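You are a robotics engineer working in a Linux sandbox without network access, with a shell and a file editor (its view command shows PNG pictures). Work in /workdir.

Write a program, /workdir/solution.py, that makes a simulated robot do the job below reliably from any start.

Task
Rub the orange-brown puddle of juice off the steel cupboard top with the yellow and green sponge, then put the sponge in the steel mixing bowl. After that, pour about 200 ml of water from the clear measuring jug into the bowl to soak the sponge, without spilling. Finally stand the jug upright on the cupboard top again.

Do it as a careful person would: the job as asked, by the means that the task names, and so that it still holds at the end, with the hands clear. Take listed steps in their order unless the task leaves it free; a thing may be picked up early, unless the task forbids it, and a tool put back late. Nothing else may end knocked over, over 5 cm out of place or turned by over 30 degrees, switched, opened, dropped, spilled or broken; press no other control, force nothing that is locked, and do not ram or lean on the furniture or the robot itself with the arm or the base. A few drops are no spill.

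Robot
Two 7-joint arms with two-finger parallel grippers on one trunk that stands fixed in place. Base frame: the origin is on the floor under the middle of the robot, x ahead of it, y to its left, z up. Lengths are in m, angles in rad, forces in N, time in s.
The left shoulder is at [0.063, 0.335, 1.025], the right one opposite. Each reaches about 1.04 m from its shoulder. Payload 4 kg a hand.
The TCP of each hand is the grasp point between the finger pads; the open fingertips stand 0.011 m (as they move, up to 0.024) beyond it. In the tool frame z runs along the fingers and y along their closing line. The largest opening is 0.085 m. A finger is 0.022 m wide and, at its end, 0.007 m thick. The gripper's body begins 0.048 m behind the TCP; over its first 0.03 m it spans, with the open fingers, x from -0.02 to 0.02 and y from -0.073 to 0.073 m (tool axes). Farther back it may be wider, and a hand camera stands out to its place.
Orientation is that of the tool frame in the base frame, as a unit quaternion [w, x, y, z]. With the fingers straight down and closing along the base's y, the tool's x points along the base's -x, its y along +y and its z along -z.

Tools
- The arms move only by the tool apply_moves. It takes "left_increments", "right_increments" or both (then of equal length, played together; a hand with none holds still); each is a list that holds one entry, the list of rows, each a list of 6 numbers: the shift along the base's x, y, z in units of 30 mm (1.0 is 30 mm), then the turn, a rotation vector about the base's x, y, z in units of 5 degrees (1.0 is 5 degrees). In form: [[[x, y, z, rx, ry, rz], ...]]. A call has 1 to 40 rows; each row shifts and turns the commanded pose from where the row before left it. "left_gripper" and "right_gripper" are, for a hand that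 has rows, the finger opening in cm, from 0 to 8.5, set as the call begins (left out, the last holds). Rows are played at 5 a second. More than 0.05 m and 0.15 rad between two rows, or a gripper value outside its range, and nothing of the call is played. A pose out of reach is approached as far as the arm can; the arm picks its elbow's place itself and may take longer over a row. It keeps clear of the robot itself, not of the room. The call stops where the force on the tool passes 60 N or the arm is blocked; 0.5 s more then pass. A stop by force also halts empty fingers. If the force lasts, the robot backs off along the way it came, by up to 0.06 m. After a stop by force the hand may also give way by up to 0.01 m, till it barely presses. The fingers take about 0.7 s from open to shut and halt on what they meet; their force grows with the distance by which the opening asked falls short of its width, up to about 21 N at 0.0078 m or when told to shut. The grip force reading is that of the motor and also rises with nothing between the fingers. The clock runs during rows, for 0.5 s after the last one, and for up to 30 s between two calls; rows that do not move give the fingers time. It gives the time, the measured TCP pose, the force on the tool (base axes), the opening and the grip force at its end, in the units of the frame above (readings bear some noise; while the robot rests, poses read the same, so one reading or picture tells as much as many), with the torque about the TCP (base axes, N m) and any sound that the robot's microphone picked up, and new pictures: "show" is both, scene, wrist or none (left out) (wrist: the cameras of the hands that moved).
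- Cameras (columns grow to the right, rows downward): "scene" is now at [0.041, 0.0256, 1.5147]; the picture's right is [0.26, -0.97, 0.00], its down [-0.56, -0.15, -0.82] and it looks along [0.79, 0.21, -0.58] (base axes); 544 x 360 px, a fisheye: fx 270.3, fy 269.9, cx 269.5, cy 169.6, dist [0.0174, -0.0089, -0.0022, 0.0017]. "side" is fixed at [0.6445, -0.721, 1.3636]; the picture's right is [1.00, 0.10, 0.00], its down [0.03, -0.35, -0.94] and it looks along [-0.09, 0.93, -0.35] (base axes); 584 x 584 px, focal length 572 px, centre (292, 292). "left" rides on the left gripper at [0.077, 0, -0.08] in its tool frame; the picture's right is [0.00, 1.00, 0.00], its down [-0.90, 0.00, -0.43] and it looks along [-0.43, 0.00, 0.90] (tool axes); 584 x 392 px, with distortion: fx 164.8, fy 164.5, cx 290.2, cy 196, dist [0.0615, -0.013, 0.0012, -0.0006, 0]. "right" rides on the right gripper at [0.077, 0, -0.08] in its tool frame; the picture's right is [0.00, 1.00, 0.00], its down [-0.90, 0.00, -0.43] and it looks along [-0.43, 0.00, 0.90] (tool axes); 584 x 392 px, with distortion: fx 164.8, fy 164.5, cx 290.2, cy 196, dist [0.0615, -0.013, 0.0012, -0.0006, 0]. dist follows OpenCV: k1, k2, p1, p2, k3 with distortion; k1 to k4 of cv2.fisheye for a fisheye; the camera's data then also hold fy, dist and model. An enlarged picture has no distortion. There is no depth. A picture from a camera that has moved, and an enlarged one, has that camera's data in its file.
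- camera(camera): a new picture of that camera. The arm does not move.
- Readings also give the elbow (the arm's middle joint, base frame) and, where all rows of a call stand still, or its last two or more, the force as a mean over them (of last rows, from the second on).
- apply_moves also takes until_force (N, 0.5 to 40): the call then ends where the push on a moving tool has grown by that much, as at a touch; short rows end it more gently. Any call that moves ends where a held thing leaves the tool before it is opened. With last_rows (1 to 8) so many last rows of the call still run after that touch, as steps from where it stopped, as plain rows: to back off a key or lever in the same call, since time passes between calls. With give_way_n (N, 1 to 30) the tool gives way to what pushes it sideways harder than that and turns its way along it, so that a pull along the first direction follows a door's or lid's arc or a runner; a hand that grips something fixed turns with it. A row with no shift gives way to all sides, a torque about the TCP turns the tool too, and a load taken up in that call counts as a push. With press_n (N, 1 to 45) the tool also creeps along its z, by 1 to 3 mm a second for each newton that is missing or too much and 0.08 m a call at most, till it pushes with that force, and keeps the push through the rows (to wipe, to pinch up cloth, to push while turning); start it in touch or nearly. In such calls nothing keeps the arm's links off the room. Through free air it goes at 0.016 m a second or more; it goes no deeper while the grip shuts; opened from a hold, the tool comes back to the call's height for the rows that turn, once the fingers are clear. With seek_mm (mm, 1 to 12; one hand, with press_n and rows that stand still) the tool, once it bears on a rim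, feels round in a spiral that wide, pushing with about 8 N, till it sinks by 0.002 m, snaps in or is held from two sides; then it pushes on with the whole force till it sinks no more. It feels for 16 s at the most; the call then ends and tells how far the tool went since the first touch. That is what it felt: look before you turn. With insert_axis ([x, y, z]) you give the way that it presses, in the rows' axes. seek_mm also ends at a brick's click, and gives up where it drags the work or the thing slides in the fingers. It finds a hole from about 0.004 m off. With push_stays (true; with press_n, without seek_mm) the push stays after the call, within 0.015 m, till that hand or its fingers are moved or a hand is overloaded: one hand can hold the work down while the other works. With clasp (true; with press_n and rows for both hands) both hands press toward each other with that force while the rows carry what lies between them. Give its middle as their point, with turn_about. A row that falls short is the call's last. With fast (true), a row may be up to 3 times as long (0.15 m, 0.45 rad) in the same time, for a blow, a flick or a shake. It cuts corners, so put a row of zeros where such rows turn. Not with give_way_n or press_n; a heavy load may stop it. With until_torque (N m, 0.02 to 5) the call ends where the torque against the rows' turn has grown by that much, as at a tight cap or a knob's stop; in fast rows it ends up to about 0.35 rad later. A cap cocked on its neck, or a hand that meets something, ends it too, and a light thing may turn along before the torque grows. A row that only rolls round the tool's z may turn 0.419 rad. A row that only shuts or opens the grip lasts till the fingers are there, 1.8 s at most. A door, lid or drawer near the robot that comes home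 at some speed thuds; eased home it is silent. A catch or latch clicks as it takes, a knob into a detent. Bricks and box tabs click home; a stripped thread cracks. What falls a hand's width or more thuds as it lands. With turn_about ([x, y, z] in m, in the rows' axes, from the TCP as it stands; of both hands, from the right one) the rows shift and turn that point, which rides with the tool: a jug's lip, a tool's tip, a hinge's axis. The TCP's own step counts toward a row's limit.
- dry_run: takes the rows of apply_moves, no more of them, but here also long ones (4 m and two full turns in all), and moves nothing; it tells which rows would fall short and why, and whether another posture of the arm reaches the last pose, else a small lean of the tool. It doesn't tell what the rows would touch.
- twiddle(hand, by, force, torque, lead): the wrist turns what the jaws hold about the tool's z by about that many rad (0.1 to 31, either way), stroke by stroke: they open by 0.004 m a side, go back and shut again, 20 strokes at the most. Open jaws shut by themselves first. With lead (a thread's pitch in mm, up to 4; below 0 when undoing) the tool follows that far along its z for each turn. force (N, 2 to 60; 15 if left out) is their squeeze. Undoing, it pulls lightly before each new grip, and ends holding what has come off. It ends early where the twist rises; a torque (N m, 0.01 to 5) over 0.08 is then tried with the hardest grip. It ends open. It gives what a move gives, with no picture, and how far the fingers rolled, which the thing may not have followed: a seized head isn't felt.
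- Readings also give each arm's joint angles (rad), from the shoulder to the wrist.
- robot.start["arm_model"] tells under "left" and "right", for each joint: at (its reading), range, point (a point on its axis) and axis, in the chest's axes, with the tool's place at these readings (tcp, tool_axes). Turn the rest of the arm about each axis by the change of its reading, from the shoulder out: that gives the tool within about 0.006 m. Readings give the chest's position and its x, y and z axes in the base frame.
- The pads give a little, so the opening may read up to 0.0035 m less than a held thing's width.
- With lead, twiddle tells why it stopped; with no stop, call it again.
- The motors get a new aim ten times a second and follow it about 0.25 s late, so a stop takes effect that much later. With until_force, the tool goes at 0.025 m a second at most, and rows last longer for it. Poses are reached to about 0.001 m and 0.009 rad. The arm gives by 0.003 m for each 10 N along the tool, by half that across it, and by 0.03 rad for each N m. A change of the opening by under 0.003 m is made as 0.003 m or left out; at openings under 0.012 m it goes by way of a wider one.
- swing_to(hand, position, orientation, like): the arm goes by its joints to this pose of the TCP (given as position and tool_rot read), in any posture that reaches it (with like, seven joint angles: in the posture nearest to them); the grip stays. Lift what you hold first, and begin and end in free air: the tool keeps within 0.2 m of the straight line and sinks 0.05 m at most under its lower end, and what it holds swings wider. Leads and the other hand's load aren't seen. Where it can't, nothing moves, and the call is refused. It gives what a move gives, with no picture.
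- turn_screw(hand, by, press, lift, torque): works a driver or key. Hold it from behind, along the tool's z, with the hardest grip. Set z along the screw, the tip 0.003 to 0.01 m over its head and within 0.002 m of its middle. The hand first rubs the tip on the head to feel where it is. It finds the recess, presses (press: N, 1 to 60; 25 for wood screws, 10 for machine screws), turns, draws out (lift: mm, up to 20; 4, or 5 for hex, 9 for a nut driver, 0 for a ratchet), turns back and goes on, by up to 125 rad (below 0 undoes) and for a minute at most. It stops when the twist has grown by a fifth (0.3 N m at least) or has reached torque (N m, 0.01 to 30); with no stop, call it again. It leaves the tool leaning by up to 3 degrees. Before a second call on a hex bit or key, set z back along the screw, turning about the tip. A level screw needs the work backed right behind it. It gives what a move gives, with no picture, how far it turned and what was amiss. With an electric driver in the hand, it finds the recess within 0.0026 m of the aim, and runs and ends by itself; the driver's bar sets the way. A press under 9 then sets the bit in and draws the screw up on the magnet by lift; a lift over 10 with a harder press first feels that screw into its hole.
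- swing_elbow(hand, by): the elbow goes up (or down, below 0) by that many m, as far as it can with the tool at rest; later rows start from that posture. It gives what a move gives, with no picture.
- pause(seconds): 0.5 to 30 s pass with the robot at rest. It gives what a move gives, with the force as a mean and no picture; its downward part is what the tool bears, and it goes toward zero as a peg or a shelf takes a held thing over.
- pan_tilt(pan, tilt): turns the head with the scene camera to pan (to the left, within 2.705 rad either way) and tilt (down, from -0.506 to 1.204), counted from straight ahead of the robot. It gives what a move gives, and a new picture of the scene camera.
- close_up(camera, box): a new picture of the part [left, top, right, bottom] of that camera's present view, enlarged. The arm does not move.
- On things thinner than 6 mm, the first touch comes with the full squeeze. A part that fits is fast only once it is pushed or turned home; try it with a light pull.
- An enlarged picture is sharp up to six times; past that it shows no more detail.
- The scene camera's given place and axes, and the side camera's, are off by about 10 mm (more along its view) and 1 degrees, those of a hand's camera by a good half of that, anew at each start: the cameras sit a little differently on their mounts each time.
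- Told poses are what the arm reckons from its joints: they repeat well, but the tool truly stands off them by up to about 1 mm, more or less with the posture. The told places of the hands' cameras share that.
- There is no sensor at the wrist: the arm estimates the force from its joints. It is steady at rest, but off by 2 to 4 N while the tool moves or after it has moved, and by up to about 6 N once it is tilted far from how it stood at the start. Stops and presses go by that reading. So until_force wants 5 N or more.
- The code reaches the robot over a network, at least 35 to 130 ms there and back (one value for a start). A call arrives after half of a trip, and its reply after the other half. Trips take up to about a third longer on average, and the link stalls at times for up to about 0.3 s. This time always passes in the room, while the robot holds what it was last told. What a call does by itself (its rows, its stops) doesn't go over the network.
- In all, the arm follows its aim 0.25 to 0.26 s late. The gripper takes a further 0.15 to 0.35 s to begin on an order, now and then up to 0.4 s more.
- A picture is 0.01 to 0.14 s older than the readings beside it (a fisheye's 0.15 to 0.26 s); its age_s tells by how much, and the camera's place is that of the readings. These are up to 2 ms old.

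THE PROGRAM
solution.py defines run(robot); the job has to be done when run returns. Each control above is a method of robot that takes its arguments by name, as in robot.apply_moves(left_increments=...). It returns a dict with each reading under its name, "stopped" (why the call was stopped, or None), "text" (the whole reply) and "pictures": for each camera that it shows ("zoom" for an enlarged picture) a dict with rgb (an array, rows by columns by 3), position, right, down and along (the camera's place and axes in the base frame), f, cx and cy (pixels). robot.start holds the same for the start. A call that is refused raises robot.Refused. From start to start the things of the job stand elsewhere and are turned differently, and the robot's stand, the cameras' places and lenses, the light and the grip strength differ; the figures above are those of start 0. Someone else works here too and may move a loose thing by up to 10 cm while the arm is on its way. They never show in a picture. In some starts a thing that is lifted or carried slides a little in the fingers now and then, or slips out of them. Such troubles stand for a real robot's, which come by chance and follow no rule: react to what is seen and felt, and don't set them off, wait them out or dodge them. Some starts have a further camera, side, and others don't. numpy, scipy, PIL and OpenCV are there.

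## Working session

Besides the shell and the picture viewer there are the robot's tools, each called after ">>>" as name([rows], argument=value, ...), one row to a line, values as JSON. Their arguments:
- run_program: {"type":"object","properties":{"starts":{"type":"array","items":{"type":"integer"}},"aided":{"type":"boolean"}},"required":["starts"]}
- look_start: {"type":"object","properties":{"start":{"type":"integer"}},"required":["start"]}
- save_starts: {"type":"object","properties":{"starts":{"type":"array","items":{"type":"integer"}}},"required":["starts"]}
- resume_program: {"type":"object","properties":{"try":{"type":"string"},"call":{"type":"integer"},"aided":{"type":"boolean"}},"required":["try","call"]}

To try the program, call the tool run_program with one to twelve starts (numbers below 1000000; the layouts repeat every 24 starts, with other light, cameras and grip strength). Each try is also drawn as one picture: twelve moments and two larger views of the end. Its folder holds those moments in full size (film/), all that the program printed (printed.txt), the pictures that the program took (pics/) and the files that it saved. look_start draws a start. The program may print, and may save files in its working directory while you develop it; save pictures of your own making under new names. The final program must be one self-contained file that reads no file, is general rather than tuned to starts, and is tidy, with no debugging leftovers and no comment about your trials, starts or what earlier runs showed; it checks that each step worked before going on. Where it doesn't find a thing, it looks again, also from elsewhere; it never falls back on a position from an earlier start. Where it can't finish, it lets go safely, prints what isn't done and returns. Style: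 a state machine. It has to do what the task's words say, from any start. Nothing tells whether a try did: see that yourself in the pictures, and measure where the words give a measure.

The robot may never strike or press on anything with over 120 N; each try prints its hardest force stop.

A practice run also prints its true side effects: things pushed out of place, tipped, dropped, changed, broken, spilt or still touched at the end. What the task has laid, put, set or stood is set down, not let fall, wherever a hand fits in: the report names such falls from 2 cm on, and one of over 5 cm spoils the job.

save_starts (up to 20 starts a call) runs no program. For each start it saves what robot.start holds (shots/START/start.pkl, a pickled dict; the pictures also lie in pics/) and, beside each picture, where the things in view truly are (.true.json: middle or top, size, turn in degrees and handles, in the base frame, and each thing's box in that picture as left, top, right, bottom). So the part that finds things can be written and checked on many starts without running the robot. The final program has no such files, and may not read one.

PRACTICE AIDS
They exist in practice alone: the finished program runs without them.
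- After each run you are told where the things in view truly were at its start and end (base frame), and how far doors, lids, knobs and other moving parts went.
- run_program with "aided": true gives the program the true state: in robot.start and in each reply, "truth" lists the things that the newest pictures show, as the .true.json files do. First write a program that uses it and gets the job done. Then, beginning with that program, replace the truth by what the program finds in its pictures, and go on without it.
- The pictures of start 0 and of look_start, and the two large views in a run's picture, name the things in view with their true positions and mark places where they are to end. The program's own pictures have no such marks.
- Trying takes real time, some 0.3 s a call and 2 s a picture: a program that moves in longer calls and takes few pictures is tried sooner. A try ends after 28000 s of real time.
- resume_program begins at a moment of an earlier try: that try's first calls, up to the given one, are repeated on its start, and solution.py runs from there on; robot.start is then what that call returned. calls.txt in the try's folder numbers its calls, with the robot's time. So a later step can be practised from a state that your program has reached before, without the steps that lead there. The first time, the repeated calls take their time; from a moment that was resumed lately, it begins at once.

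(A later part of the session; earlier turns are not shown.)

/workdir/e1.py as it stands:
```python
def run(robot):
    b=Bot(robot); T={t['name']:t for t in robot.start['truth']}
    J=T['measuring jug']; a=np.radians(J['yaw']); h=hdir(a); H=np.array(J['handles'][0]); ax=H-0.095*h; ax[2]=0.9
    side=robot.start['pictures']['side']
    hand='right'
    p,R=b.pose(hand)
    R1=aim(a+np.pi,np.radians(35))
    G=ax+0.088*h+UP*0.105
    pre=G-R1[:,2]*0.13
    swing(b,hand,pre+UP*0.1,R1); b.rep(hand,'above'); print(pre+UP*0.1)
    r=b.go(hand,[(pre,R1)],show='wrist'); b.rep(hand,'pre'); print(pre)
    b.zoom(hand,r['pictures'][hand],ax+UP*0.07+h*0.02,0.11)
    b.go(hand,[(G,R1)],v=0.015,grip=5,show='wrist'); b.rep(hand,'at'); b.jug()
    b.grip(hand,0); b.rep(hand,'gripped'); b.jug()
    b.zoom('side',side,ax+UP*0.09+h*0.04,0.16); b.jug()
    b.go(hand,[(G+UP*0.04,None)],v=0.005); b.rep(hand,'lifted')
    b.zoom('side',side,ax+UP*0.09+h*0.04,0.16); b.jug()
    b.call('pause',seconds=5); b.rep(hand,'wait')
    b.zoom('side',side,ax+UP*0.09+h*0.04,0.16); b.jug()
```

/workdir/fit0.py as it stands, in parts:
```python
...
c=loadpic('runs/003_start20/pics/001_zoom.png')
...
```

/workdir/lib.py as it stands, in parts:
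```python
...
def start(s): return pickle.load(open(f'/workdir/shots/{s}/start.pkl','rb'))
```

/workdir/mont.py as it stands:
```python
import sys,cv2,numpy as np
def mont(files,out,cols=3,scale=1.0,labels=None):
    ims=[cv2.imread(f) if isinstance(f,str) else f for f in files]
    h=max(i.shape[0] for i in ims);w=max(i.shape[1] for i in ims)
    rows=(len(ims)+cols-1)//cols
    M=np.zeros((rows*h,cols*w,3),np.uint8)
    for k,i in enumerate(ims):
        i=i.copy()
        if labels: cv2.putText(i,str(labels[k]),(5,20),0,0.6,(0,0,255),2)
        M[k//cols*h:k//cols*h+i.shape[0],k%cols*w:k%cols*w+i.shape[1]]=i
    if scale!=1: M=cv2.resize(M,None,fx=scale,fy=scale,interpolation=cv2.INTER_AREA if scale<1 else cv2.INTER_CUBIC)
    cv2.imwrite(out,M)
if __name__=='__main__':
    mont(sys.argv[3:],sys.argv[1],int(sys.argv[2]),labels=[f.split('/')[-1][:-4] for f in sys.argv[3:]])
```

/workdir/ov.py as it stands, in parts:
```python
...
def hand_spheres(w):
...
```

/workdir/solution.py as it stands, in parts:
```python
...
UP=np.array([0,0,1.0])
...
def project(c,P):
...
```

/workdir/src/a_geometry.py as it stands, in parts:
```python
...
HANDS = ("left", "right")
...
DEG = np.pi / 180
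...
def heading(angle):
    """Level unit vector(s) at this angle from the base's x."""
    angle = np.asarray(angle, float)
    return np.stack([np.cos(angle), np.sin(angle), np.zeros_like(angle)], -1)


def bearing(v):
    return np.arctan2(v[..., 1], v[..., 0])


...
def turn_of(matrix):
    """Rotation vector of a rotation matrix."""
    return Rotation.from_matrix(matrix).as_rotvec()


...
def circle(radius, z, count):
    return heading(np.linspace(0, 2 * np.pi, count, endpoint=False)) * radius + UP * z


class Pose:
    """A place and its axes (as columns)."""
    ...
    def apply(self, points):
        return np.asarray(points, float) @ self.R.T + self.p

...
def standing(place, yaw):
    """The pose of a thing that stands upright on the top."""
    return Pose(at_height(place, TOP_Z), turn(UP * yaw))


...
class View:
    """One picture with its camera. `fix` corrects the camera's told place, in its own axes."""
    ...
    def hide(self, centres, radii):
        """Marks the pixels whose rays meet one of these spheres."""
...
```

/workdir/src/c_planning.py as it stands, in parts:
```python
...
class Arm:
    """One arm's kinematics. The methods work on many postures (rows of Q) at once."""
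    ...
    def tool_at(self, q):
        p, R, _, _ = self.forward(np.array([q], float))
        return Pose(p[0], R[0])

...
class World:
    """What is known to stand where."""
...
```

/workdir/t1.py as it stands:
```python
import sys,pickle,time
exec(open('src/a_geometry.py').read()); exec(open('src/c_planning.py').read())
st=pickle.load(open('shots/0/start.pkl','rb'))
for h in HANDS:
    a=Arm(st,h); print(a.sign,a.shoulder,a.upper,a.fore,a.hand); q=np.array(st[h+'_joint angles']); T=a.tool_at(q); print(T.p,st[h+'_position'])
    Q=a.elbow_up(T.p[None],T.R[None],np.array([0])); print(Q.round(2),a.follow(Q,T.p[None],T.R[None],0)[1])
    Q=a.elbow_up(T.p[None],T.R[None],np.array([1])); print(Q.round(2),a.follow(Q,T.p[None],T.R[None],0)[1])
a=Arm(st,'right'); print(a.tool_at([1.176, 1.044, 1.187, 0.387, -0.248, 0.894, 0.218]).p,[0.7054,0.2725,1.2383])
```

View /workdir/v/m.png

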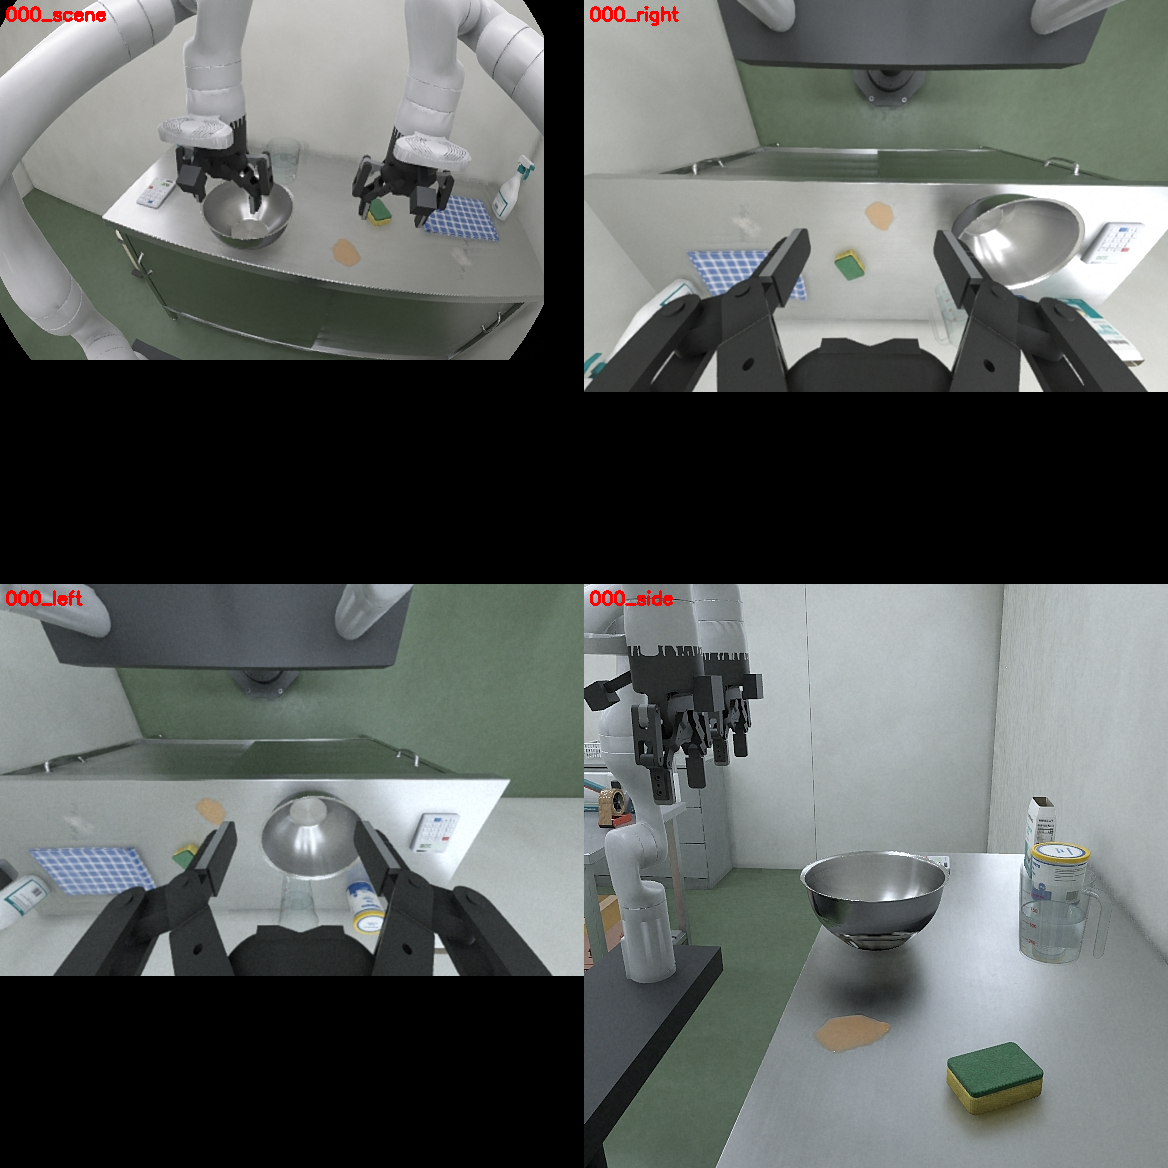

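```bash
cd /workdir && cat e4.py; for f in runs/009_start10/pics/*zoom.png runs/010_start0/pics/*zoom.png runs/005_start20/pics/*zoom.png; do python3 -c "
import cv2,json,sys
f='$f';d=json.load(open(f[:-4]+'.json'));print(f,cv2.imread(f).shape,d['f'],d['cx'],d['cy'],d['position'],d.get('model'))"; done | head -30; python3 -c "
import pickle
d=pickle.load(open('shots/9/start.pkl','rb'));print({k:v for k,v in d.items() if k not in('pictures','arm_model','text')}); print(d['pictures']['scene'].keys())"; for s in $(seq 0 23); do python3 -c "
import pickle
d=pickle.load(open('shots/$s/start.pkl','rb'));print($s,d['head pan, tilt'],d['left_position'],d['right_position'],d['pictures']['scene']['rgb'].shape,d['pictures']['scene']['f'],d['pictures']['left']['rgb'].shape,d['pictures']['left']['f'],d['pictures']['right']['f'])"; done
```

```text
def run(robot):
    b=Bot(robot); b.truth={t['name']:t for t in robot.start['truth']}
    side=robot.start['pictures']['side']; hand='right'; sc=robot.start['pictures']['scene']
    hsv=cv2.cvtColor(sc['rgb'],cv2.COLOR_RGB2HSV); m=(hsv[...,0]>7)&(hsv[...,0]<21)&(hsv[...,1]>70)&(hsv[...,2]>110)
    n,l,st,ce=cv2.connectedComponentsWithStats(m.astype(np.uint8)); i=1+np.argmax(st[1:,4]); P=onplane(sc,ce[i],0.9); print('puddle',P)
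    S=b.truth['sponge']; c=np.array(S['centre']); K=np.array(S['corners'])[:,:2]; (_,_),(w,h),ang=cv2.minAreaRect((K*1000).astype(np.float32))
    a=np.radians(ang+(0 if w>h else 90)); L=hdir(a); L*=np.sign(L[0]); print(w,h,np.degrees(a))
    R1=frame(-UP,-L); G=np.r_[c[:2],0.928]
    swing(b,hand,np.array([0.55,-0.2,1.15]),R1)
    b.go(hand,[(G+UP*0.09,R1)],show='wrist'); b.go(hand,[(G,R1)],v=0.02); b.rep(hand,'at')
    g={0:0,22:4.8,23:4.0}[CASE(c)]; F={0:8,22:5,23:12}[CASE(c)]
    b.grip(hand,g); b.rep(hand,'grip'); b.zoom('side',side,G,0.08)
    b.go(hand,[(G+UP*0.05,R1)],v=0.02,show='wrist'); b.rep(hand,'lift'); print(b.truth['sponge'])
    R2=frame(-UP,[-1,0,0]); A=P+[0,-0.09,0.028]
    b.go(hand,[(A+UP*0.05,R2),(A+UP*0.008,R2)],v=0.02,hold=3); b.rep(hand,'over')
    b.grip(hand,g,n=10,press_n=F); b.rep(hand,'press'); b.zoom('side',side,P,0.13); print(b.truth['sponge'])
    z=b.pose(hand)[0][2]
    b.go(hand,[(np.r_[P[0],P[1]+0.09,z],R2)],v=0.012,press_n=F); b.rep(hand,'stroke'); b.zoom('side',side,P,0.13); print(b.truth['sponge'])
    z=b.pose(hand)[0][2]
    b.go(hand,[(np.r_[P[0],P[1]-0.09,z],R2)],v=0.012,press_n=F); b.rep(hand,'stroke'); b.zoom('side',side,P,0.13); print(b.truth['sponge'])
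    z=b.pose(hand)[0][2]
    b.go(hand,[(np.r_[P[0]+0.02,P[1]-0.07,z],R2),(np.r_[P[0]+0.02,P[1]+0.07,z],R2),(np.r_[P[0]-0.02,P[1]+0.07,z],R2),(np.r_[P[0]-0.02,P[1]-0.09,z],R2)],v=0.012,press_n=F); b.rep(hand,'stroke'); b.zoom('side',side,P,0.13); print(b.truth['sponge'])
    Q=b.pose(hand)[0]+UP*0.1
    for i in range(4):
        b.go(hand,[(Q-UP*0.03,R2),(Q,R2)],v=0.005); b.call('pause',seconds=1.5); b.rep(hand,'up')
        b.go(hand,[(Q+UP*0.03,R2),(Q,R2)],v=0.005); b.call('pause',seconds=1.5); b.rep(hand,'down')
def CASE(c): return 0 if abs(c[0]-0.732)<.003 else 22 if abs(c[0]-0.698)<.003 else 23
runs/009_start10/pics/006_zoom.png (391, 584, 3) 301.0 404.2 172.1 [0.6705, -0.252, 1.1499] None
runs/009_start10/pics/009_zoom.png (584, 584, 3) 1752.9 -168.2 -69.8 [0.7758, -0.764, 1.3] None
runs/009_start10/pics/014_zoom.png (584, 584, 3) 2194.1 -337.7 548.2 [0.7758, -0.764, 1.3] None
runs/009_start10/pics/018_zoom.png (584, 584, 3) 2194.1 -333.7 486.7 [0.7758, -0.764, 1.3] None
runs/009_start10/pics/022_zoom.png (584, 584, 3) 2194.1 -333.7 486.7 [0.7758, -0.764, 1.3] None
runs/009_start10/pics/026_zoom.png (584, 584, 3) 2194.1 -333.7 486.7 [0.7758, -0.764, 1.3] None
runs/009_start10/pics/030_zoom.png (584, 584, 3) 2194.1 -333.7 486.7 [0.7758, -0.764, 1.3] None
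runs/009_start10/pics/034_zoom.png (584, 584, 3) 2194.1 -333.7 486.7 [0.7758, -0.764, 1.3] None
runs/009_start10/pics/036_zoom.png (584, 584, 3) 2194.1 -333.7 486.7 [0.7758, -0.764, 1.3] None
runs/009_start10/pics/038_zoom.png (584, 584, 3) 2194.1 -337.7 548.2 [0.7758, -0.764, 1.3] None
runs/009_start10/pics/045_zoom.png (584, 584, 3) 1752.9 -168.2 -69.8 [0.7758, -0.764, 1.3] None
runs/010_start0/pics/007_zoom.png (584, 584, 3) 2610.8 -260.1 -561.2 [0.6445, -0.721, 1.3636] None
runs/010_start0/pics/012_zoom.png (584, 584, 3) 1816.2 387.2 -180.9 [0.6445, -0.721, 1.3636] None
runs/010_start0/pics/015_zoom.png (584, 584, 3) 1816.2 387.2 -180.9 [0.6445, -0.721, 1.3636] None
runs/010_start0/pics/017_zoom.png (584, 584, 3) 1816.2 387.2 -180.9 [0.6445, -0.721, 1.3636] None
runs/010_start0/pics/020_zoom.png (584, 584, 3) 1816.2 387.2 -180.9 [0.6445, -0.721, 1.3636] None
runs/005_start20/pics/004_zoom.png (391, 584, 3) 522.8 293.8 309.0 [0.667, 0.0854, 1.1874] None
runs/005_start20/pics/008_zoom.png (584, 584, 3) 1404.2 -173.8 0.0 [0.6625, -0.6411, 1.3051] None
runs/005_start20/pics/010_zoom.png (584, 584, 3) 1404.2 -173.8 0.0 [0.6625, -0.6411, 1.3051] None
runs/005_start20/pics/013_zoom.png (584, 584, 3) 1404.2 -173.8 0.0 [0.6625, -0.6411, 1.3051] None
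{'stopped': None, 'time_s': 0.0, 'left_position': [0.3197, 0.3312, 1.2361], 'left_tool_rot': [0.002, 0.0, 1.0, 0.0], 'left_contact_force': [0.0, 0.0, 0.0], 'left_ft_torque': [0.0, 0.0, 0.0], 'left_width': 0.0851, 'left_finger_force': 0.1, 'left_joint angles': [-1.459, -0.218, -1.042, 1.309, -0.202, 1.934, -2.787], 'left_elbow': [0.041, 0.2351, 1.4339], 'right_position': [0.3765, 0.0125, 1.236], 'right_tool_rot': [0.001, 0.0, 1.0, 0.0], 'right_contact_force': [0.0, 0.0, 0.0], 'right_ft_torque': [0.0, 0.0, 0.0], 'right_width': 0.0851, 'right_finger_force': 0.0, 'right_joint angles': [0.822, 0.457, -0.002, 0.639, 0.002, 2.042, 2.318], 'right_elbow': [0.191, -0.197, 1.402], 'chest position': [-0.0001, 0.0, 1.0248], 'chest axes': [[1.0, -0.0002, 0.0], [0.0002, 1.0, 0.0], [0.0, 0.0, 1.0]], 'head pan, tilt': [1.012, 0.45]}
dict_keys(['position', 'right', 'down', 'along', 'f', 'cx', 'cy', 'fy', 'dist', 'model', 'age_s', 'rgb'])
0 [0.258, 0.614] [0.3346, 0.1717, 1.2359] [0.3648, -0.0904, 1.2355] (360, 544, 3) 270.3 (392, 584, 3) 164.8 164.8
1 [0.241, 0.691] [0.3289, 0.1824, 1.2358] [0.3692, -0.0726, 1.2359] (360, 544, 3) 270.3 (392, 584, 3) 164.8 164.8
2 [-0.086, 0.517] [0.3638, 0.096, 1.2357] [0.3354, -0.1706, 1.2359] (360, 544, 3) 270.3 (392, 584, 3) 164.8 164.8
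3 [0.209, 0.55] [0.3468, 0.1463, 1.236] [0.354, -0.1269, 1.236] (360, 544, 3) 270.3 (392, 584, 3) 164.8 164.8
4 [0.278, 0.431] [0.3232, 0.1925, 1.2364] [0.3619, -0.1018, 1.263] (360, 544, 3) 270.3 (392, 584, 3) 164.8 164.8
5 [0.464, 0.785] [0.3317, 0.1759, 1.2357] [0.3436, -0.5344, 1.2358] (360, 544, 3) 270.3 (392, 584, 3) 164.8 164.8
6 [0.529, 0.618] [0.3184, 0.2009, 1.2358] [0.3517, -0.1337, 1.2359] (360, 544, 3) 270.3 (392, 584, 3) 164.8 164.8
7 [0.147, 1.044] [0.3402, 0.1597, 1.2357] [0.3548, -0.1258, 1.2361] (360, 544, 3) 270.3 (392, 584, 3) 164.8 164.8
8 [0.03, 0.658] [0.2891, 0.2402, 1.2566] [0.4671, -0.573, 1.2356] (360, 544, 3) 270.3 (392, 584, 3) 164.8 164.8
9 [1.012, 0.45] [0.3197, 0.3312, 1.2361] [0.3765, 0.0125, 1.236] (360, 544, 3) 270.3 (392, 584, 3) 164.8 164.8
10 [-0.028, 0.499] [0.2966, 0.2313, 1.2365] [0.3688, -0.0718, 1.2362] (360, 544, 3) 270.3 (392, 584, 3) 164.8 164.8
11 [0.204, 0.539] [0.338, 0.1647, 1.236] [0.3495, -0.1397, 1.236] (360, 544, 3) 270.3 (392, 584, 3) 164.8 164.8
12 [0.138, 0.494] [0.318, 0.2007, 1.2359] [0.3605, -0.1073, 1.2359] (360, 544, 3) 270.3 (392, 584, 3) 164.8 164.8
13 [0.237, 0.433] [0.3463, 0.1469, 1.2359] [0.3172, -0.5673, 1.236] (360, 544, 3) 270.3 (392, 584, 3) 164.8 164.8
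14 [-0.014, 0.754] [0.3199, 0.1983, 1.2364] [0.3553, -0.518, 1.2365] (360, 544, 3) 270.3 (392, 584, 3) 164.8 164.8
15 [0.15, 0.646] [0.3268, 0.1861, 1.2361] [0.3623, -0.1009, 1.2359] (360, 544, 3) 270.3 (392, 584, 3) 164.8 164.8
16 [-0.218, 0.365] [0.3762, -0.0065, 1.2366] [0.2875, -0.3588, 1.2362] (360, 544, 3) 270.3 (392, 584, 3) 164.8 164.8
17 [0.061, 0.867] [0.3341, 0.1727, 1.2354] [0.339, -0.5414, 1.2362] (360, 544, 3) 270.3 (392, 584, 3) 164.8 164.8
18 [0.361, 0.672] [0.354, 0.1258, 1.2363] [0.3239, -0.5598, 1.2361] (360, 544, 3) 270.3 (392, 584, 3) 164.8 164.8
19 [0.314, 0.599] [0.3247, 0.19, 1.2609] [0.3572, -0.1197, 1.236] (360, 544, 3) 270.3 (392, 584, 3) 164.8 164.8
20 [-0.009, 0.358] [0.2823, 0.2487, 1.279] [0.3749, -0.0327, 1.2361] (360, 544, 3) 270.3 (392, 584, 3) 164.8 164.8
21 [0.281, 0.562] [0.3338, 0.173, 1.2364] [0.3622, -0.103, 1.236] (360, 544, 3) 270.3 (392, 584, 3) 164.8 164.8
22 [0.394, 0.806] [0.3068, 0.2177, 1.2361] [0.3715, -0.0601, 1.2361] (360, 544, 3) 270.3 (392, 584, 3) 164.8 164.8
23 [0.433, 0.92] [0.317, 0.2027, 1.2358] [0.3657, -0.0886, 1.2358] (360, 544, 3) 270.3 (392, 584, 3) 164.8 164.8
```

```bash
cd /workdir && mkdir -p exp && mv e1.py e2.py e3.py e4.py fit0.py ov.py t1.py exp/ && cat > src/d_driver.py <<'EOF'


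# ------------------------------------------------------------------ driving the robot

class Setback(Exception):
    """A step did not go as planned."""


class Body:
    """The robot's controls in metres and poses. Every move is checked for arrival."""

    def __init__(self, robot, world):
        self.robot, self.world, self.now = robot, world, robot.start
        self.arms = {hand: Arm(robot.start, hand) for hand in HANDS}
        self.camera_fix = {}

    def call(self, control, **arguments):
        try:
            reply = getattr(self.robot, control)(**arguments)
        except self.robot.Refused as refusal:
            raise Setback(f"{control} was refused ({refusal})") from refusal
        if "left_position" in reply:
            self.now = reply
        return reply

    def pose(self, hand):
        w, x, y, z = self.now[hand + "_tool_rot"]
        return Pose(self.now[hand + "_position"], Rotation.from_quat([x, y, z, w]).as_matrix())

    def joints(self, hand):
        return np.array(self.now[hand + "_joint angles"], float)

    def width(self, hand):
        return self.now[hand + "_width"]

    def rows(self, hand, poses, step, spin):
        rows, here = [], self.pose(hand)
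        for pose in poses:
            shift, rotation = pose.p - here.p, turn_of(pose.R @ here.R.T)
            count = max(1, int(np.ceil(max(np.linalg.norm(shift) / step, np.linalg.norm(rotation) / spin))))
            rows += [np.concatenate([shift / 0.03, rotation / (5 * DEG)]) / count] * count
            here = pose
        return [row.tolist() for row in rows]

    def play(self, hand, rows, opening=None, **options):
        """Plays rows; returns why they were stopped, or None."""
        if opening is not None:
            options[hand + "_gripper"] = round(opening * 100, 2)
        for i in range(0, len(rows), 40):
            stopped = self.call("apply_moves", **{hand + "_increments": [rows[i:i + 40]]}, **options)["stopped"]
            if stopped:
                return stopped
        return None

    def is_at(self, hand, pose, within=0.008):
        here = self.pose(hand)
        return np.linalg.norm(here.p - pose.p) < within and np.linalg.norm(turn_of(pose.R @ here.R.T)) < 4 * DEG

    def move(self, hand, poses, step=0.035, spin=0.12, opening=None, rest=0, within=0.008, **options):
        """Goes straight through the poses, by `step` m and `spin` rad a row at the most."""
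        stopped = self.play(hand, self.rows(hand, poses, step, spin) + [[0.0] * 6] * rest, opening, **options)
        if stopped:
            raise Setback(f"the {hand} hand was stopped ({stopped})")
        if not self.is_at(hand, poses[-1], within):
            raise Setback(f"the {hand} hand fell short")

    def feel_down(self, hand, pose, force):
        """Goes slowly toward the pose; tells whether it touched something on the way."""
        return bool(self.play(hand, self.rows(hand, [pose], 0.003, 0.02), until_force=force))

    def grip(self, hand, opening):
        self.play(hand, [[0.0] * 6] * 7, opening)

    def can_follow(self, hand, poses):
        """The robot's own word on a route from where the hand is."""
        reply = self.call("dry_run", **{hand + "_increments": [self.rows(hand, poses, 1.0, 1.0)]})
        return "fall short" not in reply["text"]

    def swing(self, hand, q):
        """Goes by the joints to the posture q, in pieces that keep the tool near its arc."""
        arm, begin = self.arms[hand], self.joints(hand)
        if np.abs(q - begin).max() < 0.03:
            return
        count = int(np.ceil((np.abs(q - begin) / SWING_PIECE).max()))
        for like in np.linspace(begin, q, count + 1)[1:]:
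            pose = arm.tool_at(like)
            x, y, z, w = Rotation.from_matrix(pose.R).as_quat().tolist()
            stopped = self.call("swing_to", hand=hand, position=pose.p.tolist(), orientation=[w, x, y, z],
                                like=like.tolist())["stopped"]
            if stopped or not self.is_at(hand, pose, 0.02):
                raise Setback(f"the {hand} arm's swing did not arrive ({stopped})")

    def view_of(self, picture, camera):
        view = View(picture, self.camera_fix.get(camera))
        for hand, arm in self.arms.items():
            spheres = hand_spheres(self.width(hand))
            if hand == camera:
                spheres = spheres[(spheres[:, 2] > -0.09) & (spheres[:, 0] < 0.05)]
                view.hide(self.pose(hand).apply(spheres[:, :3]), spheres[:, 3] + 0.002)
            else:
                centres, radii = arm.spheres(self.joints(hand)[None], spheres, 10)
                view.hide(centres[0], radii + 0.008)
        view.camera = camera
        return view

    def look(self, camera):
        return self.view_of(self.call("camera", camera=camera)["pictures"][camera], camera)

    def look_at(self, point):
        """Turns the head to a point and takes its picture."""
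        line = point - HEAD
        return self.turn_head(bearing(line), np.arctan2(-line[2], np.hypot(line[0], line[1])))

    def turn_head(self, pan, tilt):
        reply = self.call("pan_tilt", pan=float(np.clip(pan, -2.7, 2.7)), tilt=float(np.clip(tilt, -0.5, 1.2)))
        return self.view_of(reply["pictures"]["scene"], "scene")

    def enlarge(self, view, points):
        """A close-up of the part of the camera's present view that holds the points."""
        pixels = view.project(points)
        middle = (pixels.min(0) + pixels.max(0)) / 2
        half = np.maximum(np.ptp(pixels, axis=0) / 2, 20)
        box = np.clip([middle - half, middle + half], 0, [view.width, view.height]).astype(int)
        if np.diff(box, axis=0).min() < 20:
            raise Setback("the thing is out of the camera's view")
        reply = self.call("close_up", camera=view.camera, box=box.ravel().tolist())
        return self.view_of(reply["pictures"]["zoom"], view.camera)


HEAD = np.array([0.0, 0.0, 1.53])
SWING_PIECE = np.array([1.2, 0.8, 1.5, 0.8, 2.5, 1.2, 7.0])
PARKED = {"left": np.array([-2.0, 0.05, 0.0, 1.2, 0.0, 1.89, 0.0]),
          "right": np.array([2.0, 0.05, 0.0, 1.2, 0.0, 1.89, 0.0])}
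EOF
cat > build.py <<'EOF'
import sys,glob
parts=sorted(glob.glob('/workdir/src/*.py'))
extra=[a for a in sys.argv[1:]]
open('/workdir/solution.py','w').write(''.join(open(p).read() for p in parts+extra))
print(parts+extra)
EOF
cat > exp/survey.py <<'EOF'

def jug_truth(t):
    a=np.radians(t['yaw']); return standing(np.array(t['handles'][0])-0.0945*heading(a), a+np.pi)
def run(robot):
    import pickle
    w=World(); b=Body(robot,w); T={t['name']:t for t in robot.start['truth']}
    pan=robot.start['head pan, tilt'][0]
    for h in HANDS:
        b.swing(h,PARKED[h]); print(h,b.now['time_s'],b.joints(h))
    out={'start':{k:v for k,v in robot.start.items() if k!='pictures'},'views':[]}
    def keep(v,tag):
        out['views'].append((tag,dict(last),{k:x for k,x in b.now.items() if k not in('pictures','text')}))
    last={}
    call=b.call
    def spy(c,**k):
        r=call(c,**k)
        for p in r.get('pictures',{}).values(): last.clear(); last.update(p)
        for t in r.get('truth',[]): T[t['name']]=t
        return r
    b.call=spy
    v=b.turn_head(pan,0.7); keep(v,'first')
    top=T['steel cupboard top']; c=np.array(top['top']); n=heading(np.radians(top['yaw']+90)); n*=np.sign(n@c); l=np.cross(UP,n)
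    foot=c-l*(c@l)
    for s in (-0.3,0,0.3):
        P=foot+l*s+n*0.05
        v=b.look_at(P); keep(v,'head')
        z=b.enlarge(v,np.array([P+l*i*0.25+n*j*0.22+UP*k*0.15 for i in(-1,1) for j in(-1,1) for k in(0,1)])); keep(z,'tile')
    J=jug_truth(T['measuring jug']); v=b.look_at(J.p+UP*0.07); keep(v,'headjug')
    z=b.enlarge(v,J.p+np.vstack([circle(0.125,0,12),circle(0.125,0.15,12)])); keep(z,'jug')
    out['truth']=T
    pickle.dump(out,open('data.pkl','wb')); print(b.now['time_s'])
EOF
python3 build.py exp/survey.py && python3 -c "import solution"
```

```text
['/workdir/src/a_geometry.py', '/workdir/src/c_planning.py', '/workdir/src/d_driver.py', 'exp/survey.py']
```

>>> run_program(starts=[0,1,2,3,4,5,6,7,8,9,10,16], aided=true)

```text
start 0: the program crashed; ended at 14 s after 5 calls; force stops 0; side effects: none; picture: runs/011_start0/film.png
truly, at the start (base frame, m): sponge middle [0.732, -0.164, 0.916]; bowl top [0.556, 0.222, 0.904], turned 169.0 degrees; measuring jug middle [0.869, 0.178, 0.972], turned -50.0 degrees; steel mixing bowl middle [0.556, 0.222, 0.962], turned 169.0 degrees; steel cupboard top top [0.742, -0.05, 0.9], turned -90.0 degrees
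truly, at the end (base frame, m): sponge middle [0.732, -0.164, 0.916]; bowl top [0.556, 0.222, 0.904], turned 169.0 degrees; measuring jug middle [0.869, 0.178, 0.972], turned -50.0 degrees; steel mixing bowl middle [0.556, 0.222, 0.962], turned 169.0 degrees; steel cupboard top top [0.742, -0.05, 0.9], turned -90.0 degrees
left 9.9 [-1.958  0.051  0.051  1.197 -0.005  1.894  0.007]
Traceback (most recent call last):
  File "solution.py", line 432, in call
    reply = getattr(self.robot, control)(**arguments)
Refused: it found no way there; nothing moved

The above exception was the direct cause of the following exception:

Traceback (most recent call last):
  File "solution.py", line 555, in run
    b.swing(h,PARKED[h]); print(h,b.now['time_s'],b.joints(h))
    ~~~~~~~^^^^^^^^^^^^^
  File "solution.py", line 501, in swing
    stopped = self.call("swing_to", hand=hand, position=pose.p.tolist(), orientation=[w, x, y, z],
              ~~~~~~~~~^^^^^^^^^^^^^^^^^^^^^^^^^^^^^^^^^^^^^^^^^^^^^^^^^^^^^^^^^^^^^^^^^^^^^^^^^^^
  File "solution.py", line 434, in call
    raise Setback(f"{control} was refused ({refusal})") from refusal
<run_path>.Setback: swing_to was refused (it found no way there; nothing moved)

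start 1: the program crashed; ended at 15 s after 5 calls; force stops 0; side effects: none; picture: runs/011_start1/film.png
truly, at the start (base frame, m): sponge middle [0.7, -0.267, 0.916]; bowl top [0.643, 0.258, 0.904], turned -84.0 degrees; measuring jug middle [0.941, 0.119, 0.972], turned 154.0 degrees; steel mixing bowl middle [0.643, 0.258, 0.962], turned -84.0 degrees; steel cupboard top top [0.742, -0.05, 0.9], turned -90.0 degrees
truly, at the end (base frame, m): sponge middle [0.7, -0.267, 0.916]; bowl top [0.643, 0.258, 0.904], turned -84.0 degrees; measuring jug middle [0.941, 0.119, 0.972], turned 154.0 degrees; steel mixing bowl middle [0.643, 0.258, 0.962], turned -84.0 degrees; steel cupboard top top [0.742, -0.05, 0.9], turned -90.0 degrees
left 10.1 [-1.913  0.049  0.099  1.201 -0.009  1.894  0.012]
Traceback (most recent call last):
  File "solution.py", line 432, in call
    reply = getattr(self.robot, control)(**arguments)
Refused: it found no way there; nothing moved

The above exception was the direct cause of the following exception:

Traceback (most recent call last):
  File "solution.py", line 555, in run
    b.swing(h,PARKED[h]); print(h,b.now['time_s'],b.joints(h))
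    ~~~~~~~^^^^^^^^^^^^^
  File "solution.py", line 501, in swing
    stopped = self.call("swing_to", hand=hand, position=pose.p.tolist(), orientation=[w, x, y, z],
              ~~~~~~~~~^^^^^^^^^^^^^^^^^^^^^^^^^^^^^^^^^^^^^^^^^^^^^^^^^^^^^^^^^^^^^^^^^^^^^^^^^^^
  File "solution.py", line 434, in call
    raise Setback(f"{control} was refused ({refusal})") from refusal
<run_path>.Setback: swing_to was refused (it found no way there; nothing moved)

start 2: the program crashed; ended at 14 s after 5 calls; force stops 0; side effects: none; picture: runs/011_start2/film.png
truly, at the start (base frame, m): sponge middle [0.531, -0.474, 0.916]; bowl top [0.669, 0.153, 0.904], turned 162.0 degrees; measuring jug middle [0.964, -0.145, 0.972], turned -81.0 degrees; steel mixing bowl middle [0.669, 0.153, 0.962], turned 162.0 degrees; steel cupboard top top [0.792, -0.1, 0.9], turned -90.0 degrees
truly, at the end (base frame, m): sponge middle [0.531, -0.474, 0.916]; bowl top [0.669, 0.153, 0.904], turned 162.0 degrees; measuring jug middle [0.964, -0.145, 0.972], turned -81.0 degrees; steel mixing bowl middle [0.669, 0.153, 0.962], turned 162.0 degrees; steel cupboard top top [0.792, -0.1, 0.9], turned -90.0 degrees
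left 9.5 [-1.925  0.047  0.087  1.203 -0.009  1.89   0.014]
Traceback (most recent call last):
  File "solution.py", line 432, in call
    reply = getattr(self.robot, control)(**arguments)
Refused: it found no way there; nothing moved

The above exception was the direct cause of the following exception:

Traceback (most recent call last):
  File "solution.py", line 555, in run
    b.swing(h,PARKED[h]); print(h,b.now['time_s'],b.joints(h))
    ~~~~~~~^^^^^^^^^^^^^
  File "solution.py", line 501, in swing
    stopped = self.call("swing_to", hand=hand, position=pose.p.tolist(), orientation=[w, x, y, z],
              ~~~~~~~~~^^^^^^^^^^^^^^^^^^^^^^^^^^^^^^^^^^^^^^^^^^^^^^^^^^^^^^^^^^^^^^^^^^^^^^^^^^^
  File "solution.py", line 434, in call
    raise Setback(f"{control} was refused ({refusal})") from refusal
<run_path>.Setback: swing_to was refused (it found no way there; nothing moved)

start 3: the program crashed; ended at 15 s after 5 calls; force stops 0; side effects: none; picture: runs/011_start3/film.png
truly, at the start (base frame, m): sponge middle [0.554, -0.475, 0.916]; bowl top [0.559, 0.208, 0.904], turned -11.0 degrees; measuring jug middle [0.964, -0.159, 0.972], turned 27.0 degrees; steel mixing bowl middle [0.559, 0.208, 0.962], turned -11.0 degrees; steel cupboard top top [0.742, -0.1, 0.9], turned -90.0 degrees
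truly, at the end (base frame, m): sponge middle [0.554, -0.475, 0.916]; bowl top [0.559, 0.208, 0.904], turned -11.0 degrees; measuring jug middle [0.964, -0.159, 0.972], turned 27.0 degrees; steel mixing bowl middle [0.559, 0.208, 0.962], turned -11.0 degrees; steel cupboard top top [0.742, -0.1, 0.9], turned -90.0 degrees
left 9.9 [-1.834  0.047  0.182  1.201 -0.01   1.894  0.014]
Traceback (most recent call last):
  File "solution.py", line 432, in call
    reply = getattr(self.robot, control)(**arguments)
Refused: it found no way there; nothing moved

The above exception was the direct cause of the following exception:

Traceback (most recent call last):
  File "solution.py", line 555, in run
    b.swing(h,PARKED[h]); print(h,b.now['time_s'],b.joints(h))
    ~~~~~~~^^^^^^^^^^^^^
  File "solution.py", line 501, in swing
    stopped = self.call("swing_to", hand=hand, position=pose.p.tolist(), orientation=[w, x, y, z],
              ~~~~~~~~~^^^^^^^^^^^^^^^^^^^^^^^^^^^^^^^^^^^^^^^^^^^^^^^^^^^^^^^^^^^^^^^^^^^^^^^^^^^
  File "solution.py", line 434, in call
    raise Setback(f"{control} was refused ({refusal})") from refusal
<run_path>.Setback: swing_to was refused (it found no way there; nothing moved)

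start 4: the program crashed; ended at 15 s after 5 calls; force stops 0; side effects: none; picture: runs/011_start4/film.png
truly, at the start (base frame, m): sponge middle [0.696, -0.339, 0.916]; bowl top [0.645, 0.295, 0.904], turned 17.0 degrees; measuring jug middle [0.794, -0.111, 0.972], turned 156.0 degrees; steel mixing bowl middle [0.645, 0.295, 0.962], turned 17.0 degrees; steel cupboard top top [0.792, -0.1, 0.9], turned -90.0 degrees
truly, at the end (base frame, m): sponge middle [0.696, -0.339, 0.916]; bowl top [0.645, 0.295, 0.904], turned 17.0 degrees; measuring jug middle [0.794, -0.111, 0.972], turned 156.0 degrees; steel mixing bowl middle [0.645, 0.295, 0.962], turned 17.0 degrees; steel cupboard top top [0.792, -0.1, 0.9], turned -90.0 degrees
left 10.9 [-1.862  0.044  0.15   1.208 -0.009  1.887  0.012]
Traceback (most recent call last):
  File "solution.py", line 432, in call
    reply = getattr(self.robot, control)(**arguments)
Refused: it found no way there; nothing moved

The above exception was the direct cause of the following exception:

Traceback (most recent call last):
  File "solution.py", line 555, in run
    b.swing(h,PARKED[h]); print(h,b.now['time_s'],b.joints(h))
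    ~~~~~~~^^^^^^^^^^^^^
  File "solution.py", line 501, in swing
    stopped = self.call("swing_to", hand=hand, position=pose.p.tolist(), orientation=[w, x, y, z],
              ~~~~~~~~~^^^^^^^^^^^^^^^^^^^^^^^^^^^^^^^^^^^^^^^^^^^^^^^^^^^^^^^^^^^^^^^^^^^^^^^^^^^
  File "solution.py", line 434, in call
    raise Setback(f"{control} was refused ({refusal})") from refusal
<run_path>.Setback: swing_to was refused (it found no way there; nothing moved)

start 5: the program crashed; ended at 14 s after 5 calls; force stops 0; side effects: none; picture: runs/011_start5/film.png
truly, at the start (base frame, m): sponge middle [0.785, -0.239, 0.916]; bowl top [0.601, 0.27, 0.904], turned -7.0 degrees; measuring jug middle [0.85, 0.031, 0.972], turned 112.0 degrees; steel mixing bowl middle [0.601, 0.27, 0.962], turned -7.0 degrees; steel cupboard top top [0.742, -0.05, 0.9], turned -90.0 degrees
truly, at the end (base frame, m): sponge middle [0.785, -0.239, 0.916]; bowl top [0.601, 0.27, 0.904], turned -7.0 degrees; measuring jug middle [0.85, 0.031, 0.972], turned 112.0 degrees; steel mixing bowl middle [0.601, 0.27, 0.962], turned -7.0 degrees; steel cupboard top top [0.742, -0.05, 0.9], turned -90.0 degrees
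left 10.0 [-1.97   0.047  0.028  1.203  0.     1.888 -0.005]
Traceback (most recent call last):
  File "solution.py", line 432, in call
    reply = getattr(self.robot, control)(**arguments)
Refused: it found no way there; nothing moved

The above exception was the direct cause of the following exception:

Traceback (most recent call last):
  File "solution.py", line 555, in run
    b.swing(h,PARKED[h]); print(h,b.now['time_s'],b.joints(h))
    ~~~~~~~^^^^^^^^^^^^^
  File "solution.py", line 501, in swing
    stopped = self.call("swing_to", hand=hand, position=pose.p.tolist(), orientation=[w, x, y, z],
              ~~~~~~~~~^^^^^^^^^^^^^^^^^^^^^^^^^^^^^^^^^^^^^^^^^^^^^^^^^^^^^^^^^^^^^^^^^^^^^^^^^^^
  File "solution.py", line 434, in call
    raise Setback(f"{control} was refused ({refusal})") from refusal
<run_path>.Setback: swing_to was refused (it found no way there; nothing moved)

start 6: the program crashed; ended at 15 s after 5 calls; force stops 0; side effects: none; picture: runs/011_start6/film.png
truly, at the start (base frame, m): sponge middle [0.486, -0.219, 0.916]; bowl top [0.649, 0.309, 0.904], turned 18.0 degrees; measuring jug middle [0.769, -0.154, 0.972], turned -98.0 degrees; steel mixing bowl middle [0.649, 0.309, 0.962], turned 18.0 degrees; steel cupboard top top [0.742, -0.05, 0.9], turned -90.0 degrees
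truly, at the end (base frame, m): sponge middle [0.486, -0.219, 0.916]; bowl top [0.649, 0.309, 0.904], turned 18.0 degrees; measuring jug middle [0.769, -0.154, 0.972], turned -98.0 degrees; steel mixing bowl middle [0.649, 0.309, 0.962], turned 18.0 degrees; steel cupboard top top [0.742, -0.05, 0.9], turned -90.0 degrees
left 10.5 [-1.976  0.047  0.028  1.204 -0.002  1.885  0.002]
Traceback (most recent call last):
  File "solution.py", line 432, in call
    reply = getattr(self.robot, control)(**arguments)
Refused: it found no way there; nothing moved

The above exception was the direct cause of the following exception:

Traceback (most recent call last):
  File "solution.py", line 555, in run
    b.swing(h,PARKED[h]); print(h,b.now['time_s'],b.joints(h))
    ~~~~~~~^^^^^^^^^^^^^
  File "solution.py", line 501, in swing
    stopped = self.call("swing_to", hand=hand, position=pose.p.tolist(), orientation=[w, x, y, z],
              ~~~~~~~~~^^^^^^^^^^^^^^^^^^^^^^^^^^^^^^^^^^^^^^^^^^^^^^^^^^^^^^^^^^^^^^^^^^^^^^^^^^^
  File "solution.py", line 434, in call
    raise Setback(f"{control} was refused ({refusal})") from refusal
<run_path>.Setback: swing_to was refused (it found no way there; nothing moved)

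start 7: the program crashed; ended at 14 s after 4 calls; force stops 0; side effects: none; picture: runs/011_start7/film.png
truly, at the start (base frame, m): sponge middle [0.61, -0.32, 0.916]; bowl top [0.582, 0.26, 0.904], turned 50.0 degrees; measuring jug middle [0.878, -0.207, 0.972], turned 155.0 degrees; steel mixing bowl middle [0.582, 0.26, 0.962], turned 50.0 degrees; steel cupboard top top [0.742, -0.05, 0.9], turned -90.0 degrees
truly, at the end (base frame, m): sponge middle [0.61, -0.32, 0.916]; bowl top [0.582, 0.26, 0.904], turned 50.0 degrees; measuring jug middle [0.878, -0.207, 0.972], turned 155.0 degrees; steel mixing bowl middle [0.582, 0.26, 0.962], turned 50.0 degrees; steel cupboard top top [0.742, -0.05, 0.9], turned -90.0 degrees
left 9.0 [-1.995  0.051  0.01   1.197 -0.003  1.892  0.007]
Traceback (most recent call last):
  File "solution.py", line 432, in call
    reply = getattr(self.robot, control)(**arguments)
Refused: it found no way there; nothing moved

The above exception was the direct cause of the following exception:

Traceback (most recent call last):
  File "solution.py", line 555, in run
    b.swing(h,PARKED[h]); print(h,b.now['time_s'],b.joints(h))
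    ~~~~~~~^^^^^^^^^^^^^
  File "solution.py", line 501, in swing
    stopped = self.call("swing_to", hand=hand, position=pose.p.tolist(), orientation=[w, x, y, z],
              ~~~~~~~~~^^^^^^^^^^^^^^^^^^^^^^^^^^^^^^^^^^^^^^^^^^^^^^^^^^^^^^^^^^^^^^^^^^^^^^^^^^^
  File "solution.py", line 434, in call
    raise Setback(f"{control} was refused ({refusal})") from refusal
<run_path>.Setback: swing_to was refused (it found no way there; nothing moved)

start 8: the program crashed; ended at 17 s after 6 calls; force stops 0; side effects: none; picture: runs/011_start8/film.png
truly, at the start (base frame, m): sponge middle [0.782, -0.199, 0.916]; bowl top [0.633, 0.38, 0.904], turned -60.0 degrees; measuring jug middle [0.842, -0.004, 0.972], turned 139.0 degrees; steel mixing bowl middle [0.633, 0.38, 0.962], turned -60.0 degrees; steel cupboard top top [0.792, 0.0, 0.9], turned -90.0 degrees; spray bottle trigger middle [0.861, -0.68, 1.125], turned to -0.0 degrees (shut 0.0, open 20.0)
truly, at the end (base frame, m): sponge middle [0.782, -0.199, 0.916]; bowl top [0.633, 0.38, 0.904], turned -60.0 degrees; measuring jug middle [0.842, -0.004, 0.972], turned 139.0 degrees; steel mixing bowl middle [0.633, 0.38, 0.962], turned -60.0 degrees; steel cupboard top top [0.792, 0.0, 0.9], turned -90.0 degrees
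truly, parts that move: spray bottle trigger turns from 0 (shut) to 20 (open) degrees: -0 at the start, -0 to -0 on the way, -0 at the end
left 10.5 [-1.941  0.047  0.07   1.203 -0.009  1.89   0.009]
Traceback (most recent call last):
  File "solution.py", line 432, in call
    reply = getattr(self.robot, control)(**arguments)
Refused: it found no way there; nothing moved

The above exception was the direct cause of the following exception:

Traceback (most recent call last):
  File "solution.py", line 555, in run
    b.swing(h,PARKED[h]); print(h,b.now['time_s'],b.joints(h))
    ~~~~~~~^^^^^^^^^^^^^
  File "solution.py", line 501, in swing
    stopped = self.call("swing_to", hand=hand, position=pose.p.tolist(), orientation=[w, x, y, z],
              ~~~~~~~~~^^^^^^^^^^^^^^^^^^^^^^^^^^^^^^^^^^^^^^^^^^^^^^^^^^^^^^^^^^^^^^^^^^^^^^^^^^^
  File "solution.py", line 434, in call
    raise Setback(f"{control} was refused ({refusal})") from refusal
<run_path>.Setback: swing_to was refused (it found no way there; nothing moved)

start 9: the program crashed; ended at 9 s after 2 calls; force stops 0; side effects: none; picture: runs/011_start9/film.png
truly, at the start (base frame, m): sponge middle [0.823, 0.358, 0.916]; bowl top [0.243, 0.677, 0.904], turned 30.0 degrees; measuring jug middle [0.829, 0.598, 0.972], turned 99.0 degrees; steel mixing bowl middle [0.243, 0.677, 0.962], turned 30.0 degrees; steel cupboard top top [0.631, 0.489, 0.9], turned -45.0 degrees
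truly, at the end (base frame, m): sponge middle [0.823, 0.358, 0.916]; bowl top [0.243, 0.677, 0.904], turned 30.0 degrees; measuring jug middle [0.829, 0.598, 0.972], turned 99.0 degrees; steel mixing bowl middle [0.243, 0.677, 0.962], turned 30.0 degrees; steel cupboard top top [0.631, 0.489, 0.9], turned -45.0 degrees; calculator middle [0.084, 0.875, 0.91], turned -45.0 degrees
left 8.8 [-1.941  0.051  0.07   1.201 -0.009  1.892  0.009]
Traceback (most recent call last):
  File "solution.py", line 432, in call
    reply = getattr(self.robot, control)(**arguments)
Refused: it found no way there; nothing moved

The above exception was the direct cause of the following exception:

Traceback (most recent call last):
  File "solution.py", line 555, in run
    b.swing(h,PARKED[h]); print(h,b.now['time_s'],b.joints(h))
    ~~~~~~~^^^^^^^^^^^^^
  File "solution.py", line 501, in swing
    stopped = self.call("swing_to", hand=hand, position=pose.p.tolist(), orientation=[w, x, y, z],
              ~~~~~~~~~^^^^^^^^^^^^^^^^^^^^^^^^^^^^^^^^^^^^^^^^^^^^^^^^^^^^^^^^^^^^^^^^^^^^^^^^^^^
  File "solution.py", line 434, in call
    raise Setback(f"{control} was refused ({refusal})") from refusal
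<run_path>.Setback: swing_to was refused (it found no way there; nothing moved)

start 10: the program crashed; ended at 15 s after 5 calls; force stops 0; side effects: none; picture: runs/011_start10/film.png
truly, at the start (base frame, m): sponge middle [0.547, -0.25, 0.916]; measuring jug middle [0.719, -0.135, 0.972], turned -62.0 degrees; steel mixing bowl middle [0.619, 0.409, 0.962], turned 98.0 degrees; steel cupboard top top [0.742, 0.0, 0.9], turned -90.0 degrees
truly, at the end (base frame, m): sponge middle [0.547, -0.25, 0.916]; measuring jug middle [0.719, -0.135, 0.972], turned -62.0 degrees; steel mixing bowl middle [0.619, 0.409, 0.962], turned 98.0 degrees; steel cupboard top top [0.742, 0.0, 0.9], turned -90.0 degrees
left 10.8 [-1.962  0.051  0.045  1.199 -0.005  1.894  0.005]
Traceback (most recent call last):
  File "solution.py", line 432, in call
    reply = getattr(self.robot, control)(**arguments)
Refused: it found no way there; nothing moved

The above exception was the direct cause of the following exception:

Traceback (most recent call last):
  File "solution.py", line 555, in run
    b.swing(h,PARKED[h]); print(h,b.now['time_s'],b.joints(h))
    ~~~~~~~^^^^^^^^^^^^^
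  File "solution.py", line 501, in swing
    stopped = self.call("swing_to", hand=hand, position=pose.p.tolist(), orientation=[w, x, y, z],
              ~~~~~~~~~^^^^^^^^^^^^^^^^^^^^^^^^^^^^^^^^^^^^^^^^^^^^^^^^^^^^^^^^^^^^^^^^^^^^^^^^^^^
  File "solution.py", line 434, in call
    raise Setback(f"{control} was refused ({refusal})") from refusal
<run_path>.Setback: swing_to was refused (it found no way there; nothing moved)

start 16: the program crashed; ended at 17 s after 6 calls; force stops 0; side effects: none; picture: runs/011_start16/film.png
truly, at the start (base frame, m): sponge middle [0.465, -0.592, 0.916]; measuring jug middle [0.626, -0.8, 0.972], turned 139.0 degrees; steel mixing bowl middle [0.709, -0.213, 0.962], turned 167.0 degrees; steel cupboard top top [0.525, -0.595, 0.9], turned -135.0 degrees
truly, at the end (base frame, m): sponge middle [0.465, -0.592, 0.916]; measuring jug middle [0.626, -0.8, 0.972], turned 139.0 degrees; steel mixing bowl middle [0.709, -0.213, 0.962], turned 167.0 degrees; steel cupboard top top [0.525, -0.595, 0.9], turned -135.0 degrees
left 9.8 [-1.895  0.049  0.115  1.201 -0.005  1.892  0.009]
Traceback (most recent call last):
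  File "solution.py", line 432, in call
    reply = getattr(self.robot, control)(**arguments)
Refused: it found no way there; nothing moved

The above exception was the direct cause of the following exception:

Traceback (most recent call last):
  File "solution.py", line 555, in run
    b.swing(h,PARKED[h]); print(h,b.now['time_s'],b.joints(h))
    ~~~~~~~^^^^^^^^^^^^^
  File "solution.py", line 501, in swing
    stopped = self.call("swing_to", hand=hand, position=pose.p.tolist(), orientation=[w, x, y, z],
              ~~~~~~~~~^^^^^^^^^^^^^^^^^^^^^^^^^^^^^^^^^^^^^^^^^^^^^^^^^^^^^^^^^^^^^^^^^^^^^^^^^^^
  File "solution.py", line 434, in call
    raise Setback(f"{control} was refused ({refusal})") from refusal
<run_path>.Setback: swing_to was refused (it found no way there; nothing moved)
```

```bash
cd /workdir && cat runs/011_start0/calls.txt runs/011_start9/calls.txt runs/011_start7/calls.txt; ls runs/011_start0/film; python3 mont.py v/m.png 2 $(ls runs/011_start0/film/*.png | tail -2) $(ls runs/011_start9/film/*.png | tail -2)
```

```text
1 3.3 s swing_to
2 6.6 s swing_to
3 9.9 s swing_to
4 14.2 s swing_to
1 8.8 s swing_to
1 4.5 s swing_to
2 9.0 s swing_to
3 13.4 s swing_to
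00_0s.png
01_0s.png
02_7s.png
03_7s.png
04_7s.png
05_7s.png
06_14s.png
07_14s.png
08_14s.png
09_14s.png
10_14s.png
11_14s.png
```

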